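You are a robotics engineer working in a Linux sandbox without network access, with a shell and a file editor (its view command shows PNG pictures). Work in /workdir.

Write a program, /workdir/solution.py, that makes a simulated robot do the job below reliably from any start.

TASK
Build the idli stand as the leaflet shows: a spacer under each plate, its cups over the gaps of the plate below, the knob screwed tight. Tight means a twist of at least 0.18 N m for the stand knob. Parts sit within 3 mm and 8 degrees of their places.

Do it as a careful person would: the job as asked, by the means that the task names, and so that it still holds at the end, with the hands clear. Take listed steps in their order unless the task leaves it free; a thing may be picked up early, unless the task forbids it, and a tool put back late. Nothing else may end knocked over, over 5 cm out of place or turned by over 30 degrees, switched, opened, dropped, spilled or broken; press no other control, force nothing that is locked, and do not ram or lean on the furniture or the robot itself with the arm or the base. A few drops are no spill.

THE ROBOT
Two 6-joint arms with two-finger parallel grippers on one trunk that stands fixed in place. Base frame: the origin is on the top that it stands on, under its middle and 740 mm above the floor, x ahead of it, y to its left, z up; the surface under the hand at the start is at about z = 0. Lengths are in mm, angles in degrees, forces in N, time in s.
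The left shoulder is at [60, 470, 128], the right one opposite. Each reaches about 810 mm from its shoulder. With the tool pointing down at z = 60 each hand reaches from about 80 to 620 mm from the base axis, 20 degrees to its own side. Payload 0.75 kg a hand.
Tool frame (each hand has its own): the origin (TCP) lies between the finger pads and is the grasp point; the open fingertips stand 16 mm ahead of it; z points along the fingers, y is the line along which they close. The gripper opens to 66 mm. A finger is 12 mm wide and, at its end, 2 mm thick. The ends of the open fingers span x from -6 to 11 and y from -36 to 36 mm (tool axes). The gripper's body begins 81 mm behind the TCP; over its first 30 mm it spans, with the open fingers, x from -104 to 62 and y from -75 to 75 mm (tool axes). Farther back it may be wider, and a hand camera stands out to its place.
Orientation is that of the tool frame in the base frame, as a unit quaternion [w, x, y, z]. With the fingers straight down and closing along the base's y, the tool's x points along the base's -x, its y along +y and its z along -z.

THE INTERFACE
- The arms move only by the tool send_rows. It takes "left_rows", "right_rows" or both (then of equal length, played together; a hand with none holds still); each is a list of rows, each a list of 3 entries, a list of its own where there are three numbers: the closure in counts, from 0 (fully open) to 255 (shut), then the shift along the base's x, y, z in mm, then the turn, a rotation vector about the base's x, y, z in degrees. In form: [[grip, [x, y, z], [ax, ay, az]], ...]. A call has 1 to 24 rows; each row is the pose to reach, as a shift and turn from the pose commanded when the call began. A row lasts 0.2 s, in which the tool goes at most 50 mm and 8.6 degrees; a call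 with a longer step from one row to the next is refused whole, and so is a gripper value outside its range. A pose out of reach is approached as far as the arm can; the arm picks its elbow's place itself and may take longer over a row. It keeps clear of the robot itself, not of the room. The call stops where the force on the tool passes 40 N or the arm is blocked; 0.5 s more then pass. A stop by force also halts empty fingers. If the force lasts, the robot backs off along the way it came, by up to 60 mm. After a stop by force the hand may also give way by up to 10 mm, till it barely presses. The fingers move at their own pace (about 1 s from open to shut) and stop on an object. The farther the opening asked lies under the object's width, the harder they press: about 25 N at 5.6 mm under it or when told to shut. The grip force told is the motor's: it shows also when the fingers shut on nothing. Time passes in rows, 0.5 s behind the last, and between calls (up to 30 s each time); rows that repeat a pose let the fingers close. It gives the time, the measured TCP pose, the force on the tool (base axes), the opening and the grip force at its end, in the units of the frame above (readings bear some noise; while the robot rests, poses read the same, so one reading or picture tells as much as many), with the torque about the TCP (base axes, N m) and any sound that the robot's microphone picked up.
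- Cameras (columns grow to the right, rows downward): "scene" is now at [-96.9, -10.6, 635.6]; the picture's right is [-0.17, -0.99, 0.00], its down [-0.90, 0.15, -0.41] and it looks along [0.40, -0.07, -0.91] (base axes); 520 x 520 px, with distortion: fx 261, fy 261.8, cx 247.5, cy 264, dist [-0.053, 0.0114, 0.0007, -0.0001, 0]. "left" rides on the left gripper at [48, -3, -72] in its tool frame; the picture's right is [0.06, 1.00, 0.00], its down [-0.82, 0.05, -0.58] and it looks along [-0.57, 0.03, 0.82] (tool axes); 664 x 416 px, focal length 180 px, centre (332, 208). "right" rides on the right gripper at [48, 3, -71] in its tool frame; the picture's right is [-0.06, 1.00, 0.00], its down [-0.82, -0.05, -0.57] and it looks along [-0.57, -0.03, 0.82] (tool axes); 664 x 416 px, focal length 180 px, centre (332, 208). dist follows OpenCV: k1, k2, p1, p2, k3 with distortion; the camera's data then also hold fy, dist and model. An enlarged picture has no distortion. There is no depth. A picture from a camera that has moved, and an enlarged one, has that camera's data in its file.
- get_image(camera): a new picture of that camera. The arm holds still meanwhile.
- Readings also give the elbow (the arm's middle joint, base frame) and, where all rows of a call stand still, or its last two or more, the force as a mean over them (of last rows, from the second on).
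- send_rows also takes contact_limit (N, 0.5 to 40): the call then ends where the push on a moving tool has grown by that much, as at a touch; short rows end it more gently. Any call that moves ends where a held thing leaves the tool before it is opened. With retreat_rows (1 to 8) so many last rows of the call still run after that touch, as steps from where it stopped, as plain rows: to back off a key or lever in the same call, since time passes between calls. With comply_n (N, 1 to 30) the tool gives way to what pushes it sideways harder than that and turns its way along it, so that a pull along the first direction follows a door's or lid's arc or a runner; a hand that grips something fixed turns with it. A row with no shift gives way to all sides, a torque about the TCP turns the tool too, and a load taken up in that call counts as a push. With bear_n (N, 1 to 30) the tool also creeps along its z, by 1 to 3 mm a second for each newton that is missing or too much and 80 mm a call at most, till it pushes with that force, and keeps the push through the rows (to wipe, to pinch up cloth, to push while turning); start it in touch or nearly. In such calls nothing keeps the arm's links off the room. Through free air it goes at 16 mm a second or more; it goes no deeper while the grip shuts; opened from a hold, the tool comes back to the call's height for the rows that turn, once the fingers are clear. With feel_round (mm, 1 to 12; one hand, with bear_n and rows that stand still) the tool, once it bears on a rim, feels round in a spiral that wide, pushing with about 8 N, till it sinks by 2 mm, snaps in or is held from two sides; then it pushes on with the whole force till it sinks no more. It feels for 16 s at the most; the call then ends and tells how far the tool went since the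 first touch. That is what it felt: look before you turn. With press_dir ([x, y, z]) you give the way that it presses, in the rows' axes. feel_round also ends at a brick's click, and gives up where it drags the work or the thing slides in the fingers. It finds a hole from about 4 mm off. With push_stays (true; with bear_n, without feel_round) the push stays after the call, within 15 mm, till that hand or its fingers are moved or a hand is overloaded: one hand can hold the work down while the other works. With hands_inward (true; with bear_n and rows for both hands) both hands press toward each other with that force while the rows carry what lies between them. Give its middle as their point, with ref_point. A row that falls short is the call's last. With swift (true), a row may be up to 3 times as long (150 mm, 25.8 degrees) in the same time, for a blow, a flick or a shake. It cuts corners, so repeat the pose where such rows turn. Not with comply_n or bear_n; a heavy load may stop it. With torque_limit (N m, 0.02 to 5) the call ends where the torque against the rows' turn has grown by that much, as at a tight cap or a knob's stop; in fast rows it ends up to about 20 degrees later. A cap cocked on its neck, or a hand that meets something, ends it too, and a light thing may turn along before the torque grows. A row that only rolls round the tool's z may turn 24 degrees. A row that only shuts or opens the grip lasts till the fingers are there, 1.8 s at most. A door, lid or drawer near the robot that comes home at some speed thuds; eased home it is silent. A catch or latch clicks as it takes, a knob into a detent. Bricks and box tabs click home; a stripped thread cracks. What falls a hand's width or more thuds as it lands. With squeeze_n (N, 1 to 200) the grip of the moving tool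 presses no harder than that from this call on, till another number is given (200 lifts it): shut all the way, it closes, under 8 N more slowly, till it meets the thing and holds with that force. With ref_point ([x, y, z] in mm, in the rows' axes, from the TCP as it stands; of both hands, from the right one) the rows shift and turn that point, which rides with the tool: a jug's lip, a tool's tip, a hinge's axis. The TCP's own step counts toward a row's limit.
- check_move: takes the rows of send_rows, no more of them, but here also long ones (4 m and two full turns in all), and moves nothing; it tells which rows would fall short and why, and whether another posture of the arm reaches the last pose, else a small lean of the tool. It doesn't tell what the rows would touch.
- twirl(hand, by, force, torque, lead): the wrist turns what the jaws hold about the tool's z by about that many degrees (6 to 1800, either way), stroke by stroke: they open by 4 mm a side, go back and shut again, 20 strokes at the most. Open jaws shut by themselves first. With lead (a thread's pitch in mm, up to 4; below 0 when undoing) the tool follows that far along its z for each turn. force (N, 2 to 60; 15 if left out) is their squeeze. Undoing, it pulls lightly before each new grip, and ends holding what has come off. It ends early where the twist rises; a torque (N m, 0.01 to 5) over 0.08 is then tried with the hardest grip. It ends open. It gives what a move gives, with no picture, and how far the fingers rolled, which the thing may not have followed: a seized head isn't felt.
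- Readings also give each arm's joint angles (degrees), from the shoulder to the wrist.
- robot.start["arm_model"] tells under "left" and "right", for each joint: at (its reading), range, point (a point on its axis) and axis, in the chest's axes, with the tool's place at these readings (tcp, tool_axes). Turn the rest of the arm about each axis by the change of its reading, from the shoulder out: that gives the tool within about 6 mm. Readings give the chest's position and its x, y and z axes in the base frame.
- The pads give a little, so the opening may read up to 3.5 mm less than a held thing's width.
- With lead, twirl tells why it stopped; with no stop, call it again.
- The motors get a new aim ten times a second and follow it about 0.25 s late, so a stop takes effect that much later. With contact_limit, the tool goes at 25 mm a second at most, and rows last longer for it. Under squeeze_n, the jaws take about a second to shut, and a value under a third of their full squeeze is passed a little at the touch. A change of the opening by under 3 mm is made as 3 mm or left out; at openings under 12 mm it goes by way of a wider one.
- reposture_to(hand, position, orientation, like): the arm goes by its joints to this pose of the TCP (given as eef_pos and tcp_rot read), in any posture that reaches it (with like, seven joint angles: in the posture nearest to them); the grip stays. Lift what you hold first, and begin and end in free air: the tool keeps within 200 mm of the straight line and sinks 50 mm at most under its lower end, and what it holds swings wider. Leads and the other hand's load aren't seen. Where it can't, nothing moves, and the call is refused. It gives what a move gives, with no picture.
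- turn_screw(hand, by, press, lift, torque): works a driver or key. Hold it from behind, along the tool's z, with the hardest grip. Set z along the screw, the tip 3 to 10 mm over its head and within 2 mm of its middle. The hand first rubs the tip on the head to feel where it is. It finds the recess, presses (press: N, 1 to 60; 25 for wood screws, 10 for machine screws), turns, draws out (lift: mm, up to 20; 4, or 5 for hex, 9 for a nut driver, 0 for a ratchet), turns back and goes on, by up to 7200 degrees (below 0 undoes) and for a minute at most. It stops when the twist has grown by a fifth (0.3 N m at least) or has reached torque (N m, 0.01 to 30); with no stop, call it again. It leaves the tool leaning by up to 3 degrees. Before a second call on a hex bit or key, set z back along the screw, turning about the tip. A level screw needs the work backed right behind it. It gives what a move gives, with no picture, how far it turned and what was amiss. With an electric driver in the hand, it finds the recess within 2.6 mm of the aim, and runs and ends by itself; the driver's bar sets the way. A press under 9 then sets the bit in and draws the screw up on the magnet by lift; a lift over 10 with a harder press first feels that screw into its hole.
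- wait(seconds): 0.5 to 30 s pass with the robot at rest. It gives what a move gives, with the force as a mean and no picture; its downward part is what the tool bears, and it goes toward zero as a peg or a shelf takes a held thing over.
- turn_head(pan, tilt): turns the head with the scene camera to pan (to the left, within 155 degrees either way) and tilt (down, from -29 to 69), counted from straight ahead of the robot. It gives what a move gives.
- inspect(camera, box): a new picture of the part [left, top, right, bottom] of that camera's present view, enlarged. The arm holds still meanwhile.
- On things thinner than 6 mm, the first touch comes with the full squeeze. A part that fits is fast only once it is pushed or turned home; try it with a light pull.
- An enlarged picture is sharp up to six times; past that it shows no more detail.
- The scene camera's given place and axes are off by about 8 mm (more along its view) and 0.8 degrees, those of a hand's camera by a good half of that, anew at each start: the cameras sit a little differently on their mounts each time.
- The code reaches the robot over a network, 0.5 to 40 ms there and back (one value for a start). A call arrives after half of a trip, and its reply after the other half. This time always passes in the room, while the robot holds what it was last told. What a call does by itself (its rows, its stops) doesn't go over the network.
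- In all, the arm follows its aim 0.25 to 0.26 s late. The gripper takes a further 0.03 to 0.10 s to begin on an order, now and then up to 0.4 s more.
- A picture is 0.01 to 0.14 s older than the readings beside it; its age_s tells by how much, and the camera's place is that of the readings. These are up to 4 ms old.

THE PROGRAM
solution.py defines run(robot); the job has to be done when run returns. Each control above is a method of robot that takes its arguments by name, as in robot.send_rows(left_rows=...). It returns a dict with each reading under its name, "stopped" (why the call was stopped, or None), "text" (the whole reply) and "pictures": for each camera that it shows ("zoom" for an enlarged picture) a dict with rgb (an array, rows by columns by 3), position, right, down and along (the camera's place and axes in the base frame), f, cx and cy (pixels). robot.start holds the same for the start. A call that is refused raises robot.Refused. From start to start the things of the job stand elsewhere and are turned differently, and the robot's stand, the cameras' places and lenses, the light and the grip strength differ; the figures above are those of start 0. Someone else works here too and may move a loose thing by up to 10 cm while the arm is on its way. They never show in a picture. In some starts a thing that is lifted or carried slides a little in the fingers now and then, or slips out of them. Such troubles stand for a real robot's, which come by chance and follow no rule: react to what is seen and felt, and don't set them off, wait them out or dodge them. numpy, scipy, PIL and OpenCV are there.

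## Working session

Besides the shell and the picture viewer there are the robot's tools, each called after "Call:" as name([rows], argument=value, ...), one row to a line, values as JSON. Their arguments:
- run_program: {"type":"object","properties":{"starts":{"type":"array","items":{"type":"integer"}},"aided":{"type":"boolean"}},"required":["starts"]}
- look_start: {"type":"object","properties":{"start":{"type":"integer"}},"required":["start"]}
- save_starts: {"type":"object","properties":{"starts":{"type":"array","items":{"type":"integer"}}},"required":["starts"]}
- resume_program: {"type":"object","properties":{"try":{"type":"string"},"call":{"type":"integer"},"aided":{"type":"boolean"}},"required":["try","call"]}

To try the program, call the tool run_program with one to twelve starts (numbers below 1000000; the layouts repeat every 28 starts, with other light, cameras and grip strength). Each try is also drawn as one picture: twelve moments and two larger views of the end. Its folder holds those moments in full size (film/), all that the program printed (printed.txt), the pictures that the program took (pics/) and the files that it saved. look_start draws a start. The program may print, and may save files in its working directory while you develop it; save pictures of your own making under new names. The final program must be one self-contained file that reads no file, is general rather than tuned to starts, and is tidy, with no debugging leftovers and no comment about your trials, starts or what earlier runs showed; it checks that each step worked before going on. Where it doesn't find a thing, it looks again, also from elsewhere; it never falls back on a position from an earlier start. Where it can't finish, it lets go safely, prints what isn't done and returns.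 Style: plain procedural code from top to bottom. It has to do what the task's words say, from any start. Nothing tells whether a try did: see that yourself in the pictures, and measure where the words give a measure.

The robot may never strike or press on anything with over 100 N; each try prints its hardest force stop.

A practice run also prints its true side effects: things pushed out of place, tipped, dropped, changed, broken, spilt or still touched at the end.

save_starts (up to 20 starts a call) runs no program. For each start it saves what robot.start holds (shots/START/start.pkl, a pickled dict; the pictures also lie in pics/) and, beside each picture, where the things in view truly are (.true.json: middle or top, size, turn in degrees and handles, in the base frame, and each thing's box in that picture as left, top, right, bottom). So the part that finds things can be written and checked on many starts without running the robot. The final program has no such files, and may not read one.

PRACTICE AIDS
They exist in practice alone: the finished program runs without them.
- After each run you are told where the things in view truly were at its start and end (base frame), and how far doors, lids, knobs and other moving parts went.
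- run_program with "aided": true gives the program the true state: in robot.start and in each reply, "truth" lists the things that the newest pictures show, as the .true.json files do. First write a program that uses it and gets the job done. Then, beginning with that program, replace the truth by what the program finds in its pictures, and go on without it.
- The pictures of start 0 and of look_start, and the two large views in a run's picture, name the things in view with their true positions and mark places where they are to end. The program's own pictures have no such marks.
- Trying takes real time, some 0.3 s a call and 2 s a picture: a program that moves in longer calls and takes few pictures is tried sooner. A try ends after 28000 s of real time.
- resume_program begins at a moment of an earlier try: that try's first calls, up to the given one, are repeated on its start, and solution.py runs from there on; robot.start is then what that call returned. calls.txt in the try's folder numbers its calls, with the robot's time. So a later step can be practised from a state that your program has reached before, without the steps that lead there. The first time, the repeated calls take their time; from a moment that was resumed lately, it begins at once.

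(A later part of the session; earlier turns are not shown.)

View /workdir/runs/044_start15/film.png

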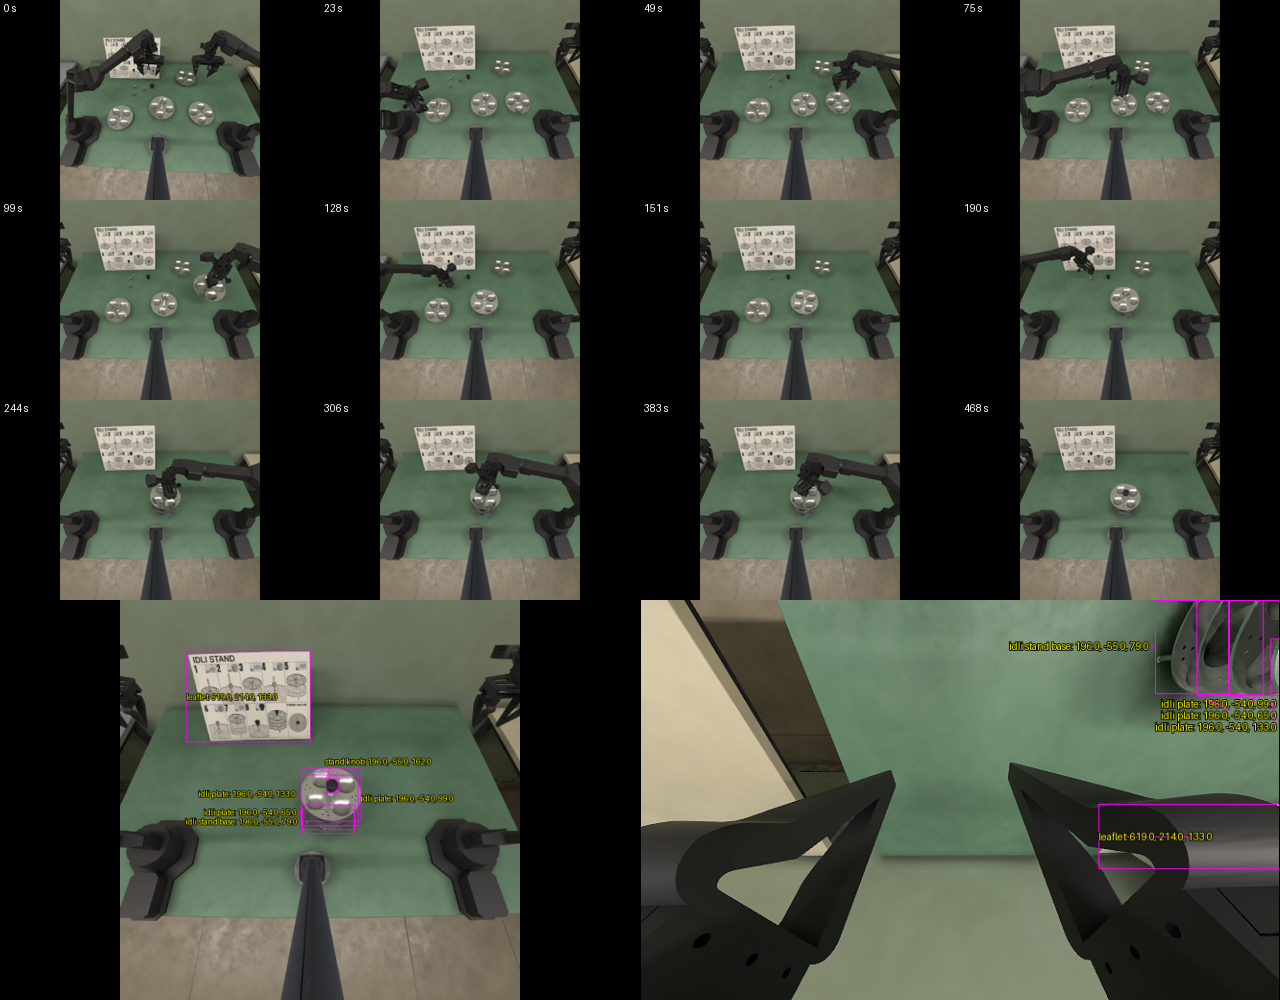

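Call:
run_program(starts=[26,27])

```text
start 26: the program ran to its end; ended at 483 s after 342 calls; force stops 0; side effects: none; picture: runs/045_start26/film.png
truly, at the start (base frame, mm): idli stand base middle [213.0, 62.0, 79.0], turned -57.0 degrees; spacer middle [264.0, 240.0, 8.0], turned 107.0 degrees; idli plate middle [274.0, 466.0, 13.0], turned 107.0 degrees; spacer middle [296.0, 205.0, 8.0], turned 90.0 degrees; idli plate middle [170.0, -208.0, 13.0], turned -160.0 degrees; spacer middle [387.0, 277.0, 8.0], turned 148.0 degrees; idli plate middle [520.0, -8.0, 13.0], turned 15.0 degrees; stand knob middle [376.0, -14.0, 17.0], turned 73.0 degrees; leaflet middle [532.0, 345.0, 133.0], turned -88.0 degrees
truly, at the end (base frame, mm): idli stand base middle [213.0, 62.0, 79.0], turned -57.0 degrees; spacer middle [214.0, 62.0, 86.0], turned 88.0 degrees; idli plate middle [214.0, 62.0, 99.0], turned 33.0 degrees; spacer middle [213.0, 62.0, 52.0], turned 95.0 degrees; idli plate middle [213.0, 62.0, 65.0], turned -101.0 degrees; spacer middle [213.0, 61.0, 120.0], turned 133.0 degrees; idli plate middle [213.0, 62.0, 133.0], turned 78.0 degrees; stand knob middle [213.0, 62.0, 162.0], turned 43.0 degrees; leaflet middle [532.0, 345.0, 133.0], turned -88.0 degrees
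The stand is built and its knob is tight.

start 27: the program ran to its end; ended at 500 s after 384 calls; force stops 0; side effects: none; picture: runs/045_start27/film.png
truly, at the start (base frame, mm): idli stand base middle [284.0, 72.0, 79.0], turned -96.0 degrees; spacer middle [443.0, 196.0, 8.0], turned -152.0 degrees; idli plate middle [228.0, 309.0, 13.0], turned 164.0 degrees; spacer middle [433.0, 4.0, 8.0], turned 53.0 degrees; idli plate middle [115.0, -204.0, 13.0], turned 33.0 degrees; spacer middle [361.0, 199.0, 8.0], turned -3.0 degrees; idli plate middle [404.0, -163.0, 13.0], turned -122.0 degrees; stand knob middle [411.0, 379.0, 17.0], turned 73.0 degrees; leaflet middle [611.0, 315.0, 133.0], turned -88.0 degrees
truly, at the end (base frame, mm): idli stand base middle [287.0, 73.0, 79.0], turned -95.0 degrees; spacer middle [287.0, 72.0, 120.0], turned -173.0 degrees; idli plate middle [287.0, 72.0, 65.0], turned 130.0 degrees; idli plate middle [287.0, 72.0, 133.0], turned 39.0 degrees; spacer middle [286.0, 72.0, 52.0], turned 28.0 degrees; idli plate middle [287.0, 73.0, 99.0], turned -95.0 degrees; stand knob middle [287.0, 73.0, 162.0], turned 5.0 degrees; leaflet middle [611.0, 315.0, 133.0], turned -88.0 degrees
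Trouble: the plate isn't where it was seen
The stand is built and its knob is tight.
```

```bash
cd /workdir && md5sum solution.py /tmp/final1.py && cat runs/04[45]_start*/printed.txt | cut -c1-200 | sed 's/stopped in row.*held thing left the tool.*/held thing left the tool/' | sort | uniq -c
```

```text
8c17dbc50d8d5e5645e84b6d166099ce  solution.py
8c17dbc50d8d5e5645e84b6d166099ce  /tmp/final1.py
     14 The stand is built and its knob is tight.
      1 Trouble: the base isn't where it was seen
      1 Trouble: the left arm was stopped: held thing left the tool
      1 Trouble: the plate isn't where it was seen
      3 Trouble: the right arm was stopped: held thing left the tool
      3 Trouble: the spacer isn't where it was seen
      1 Trouble: the stand isn't where it was seen
```

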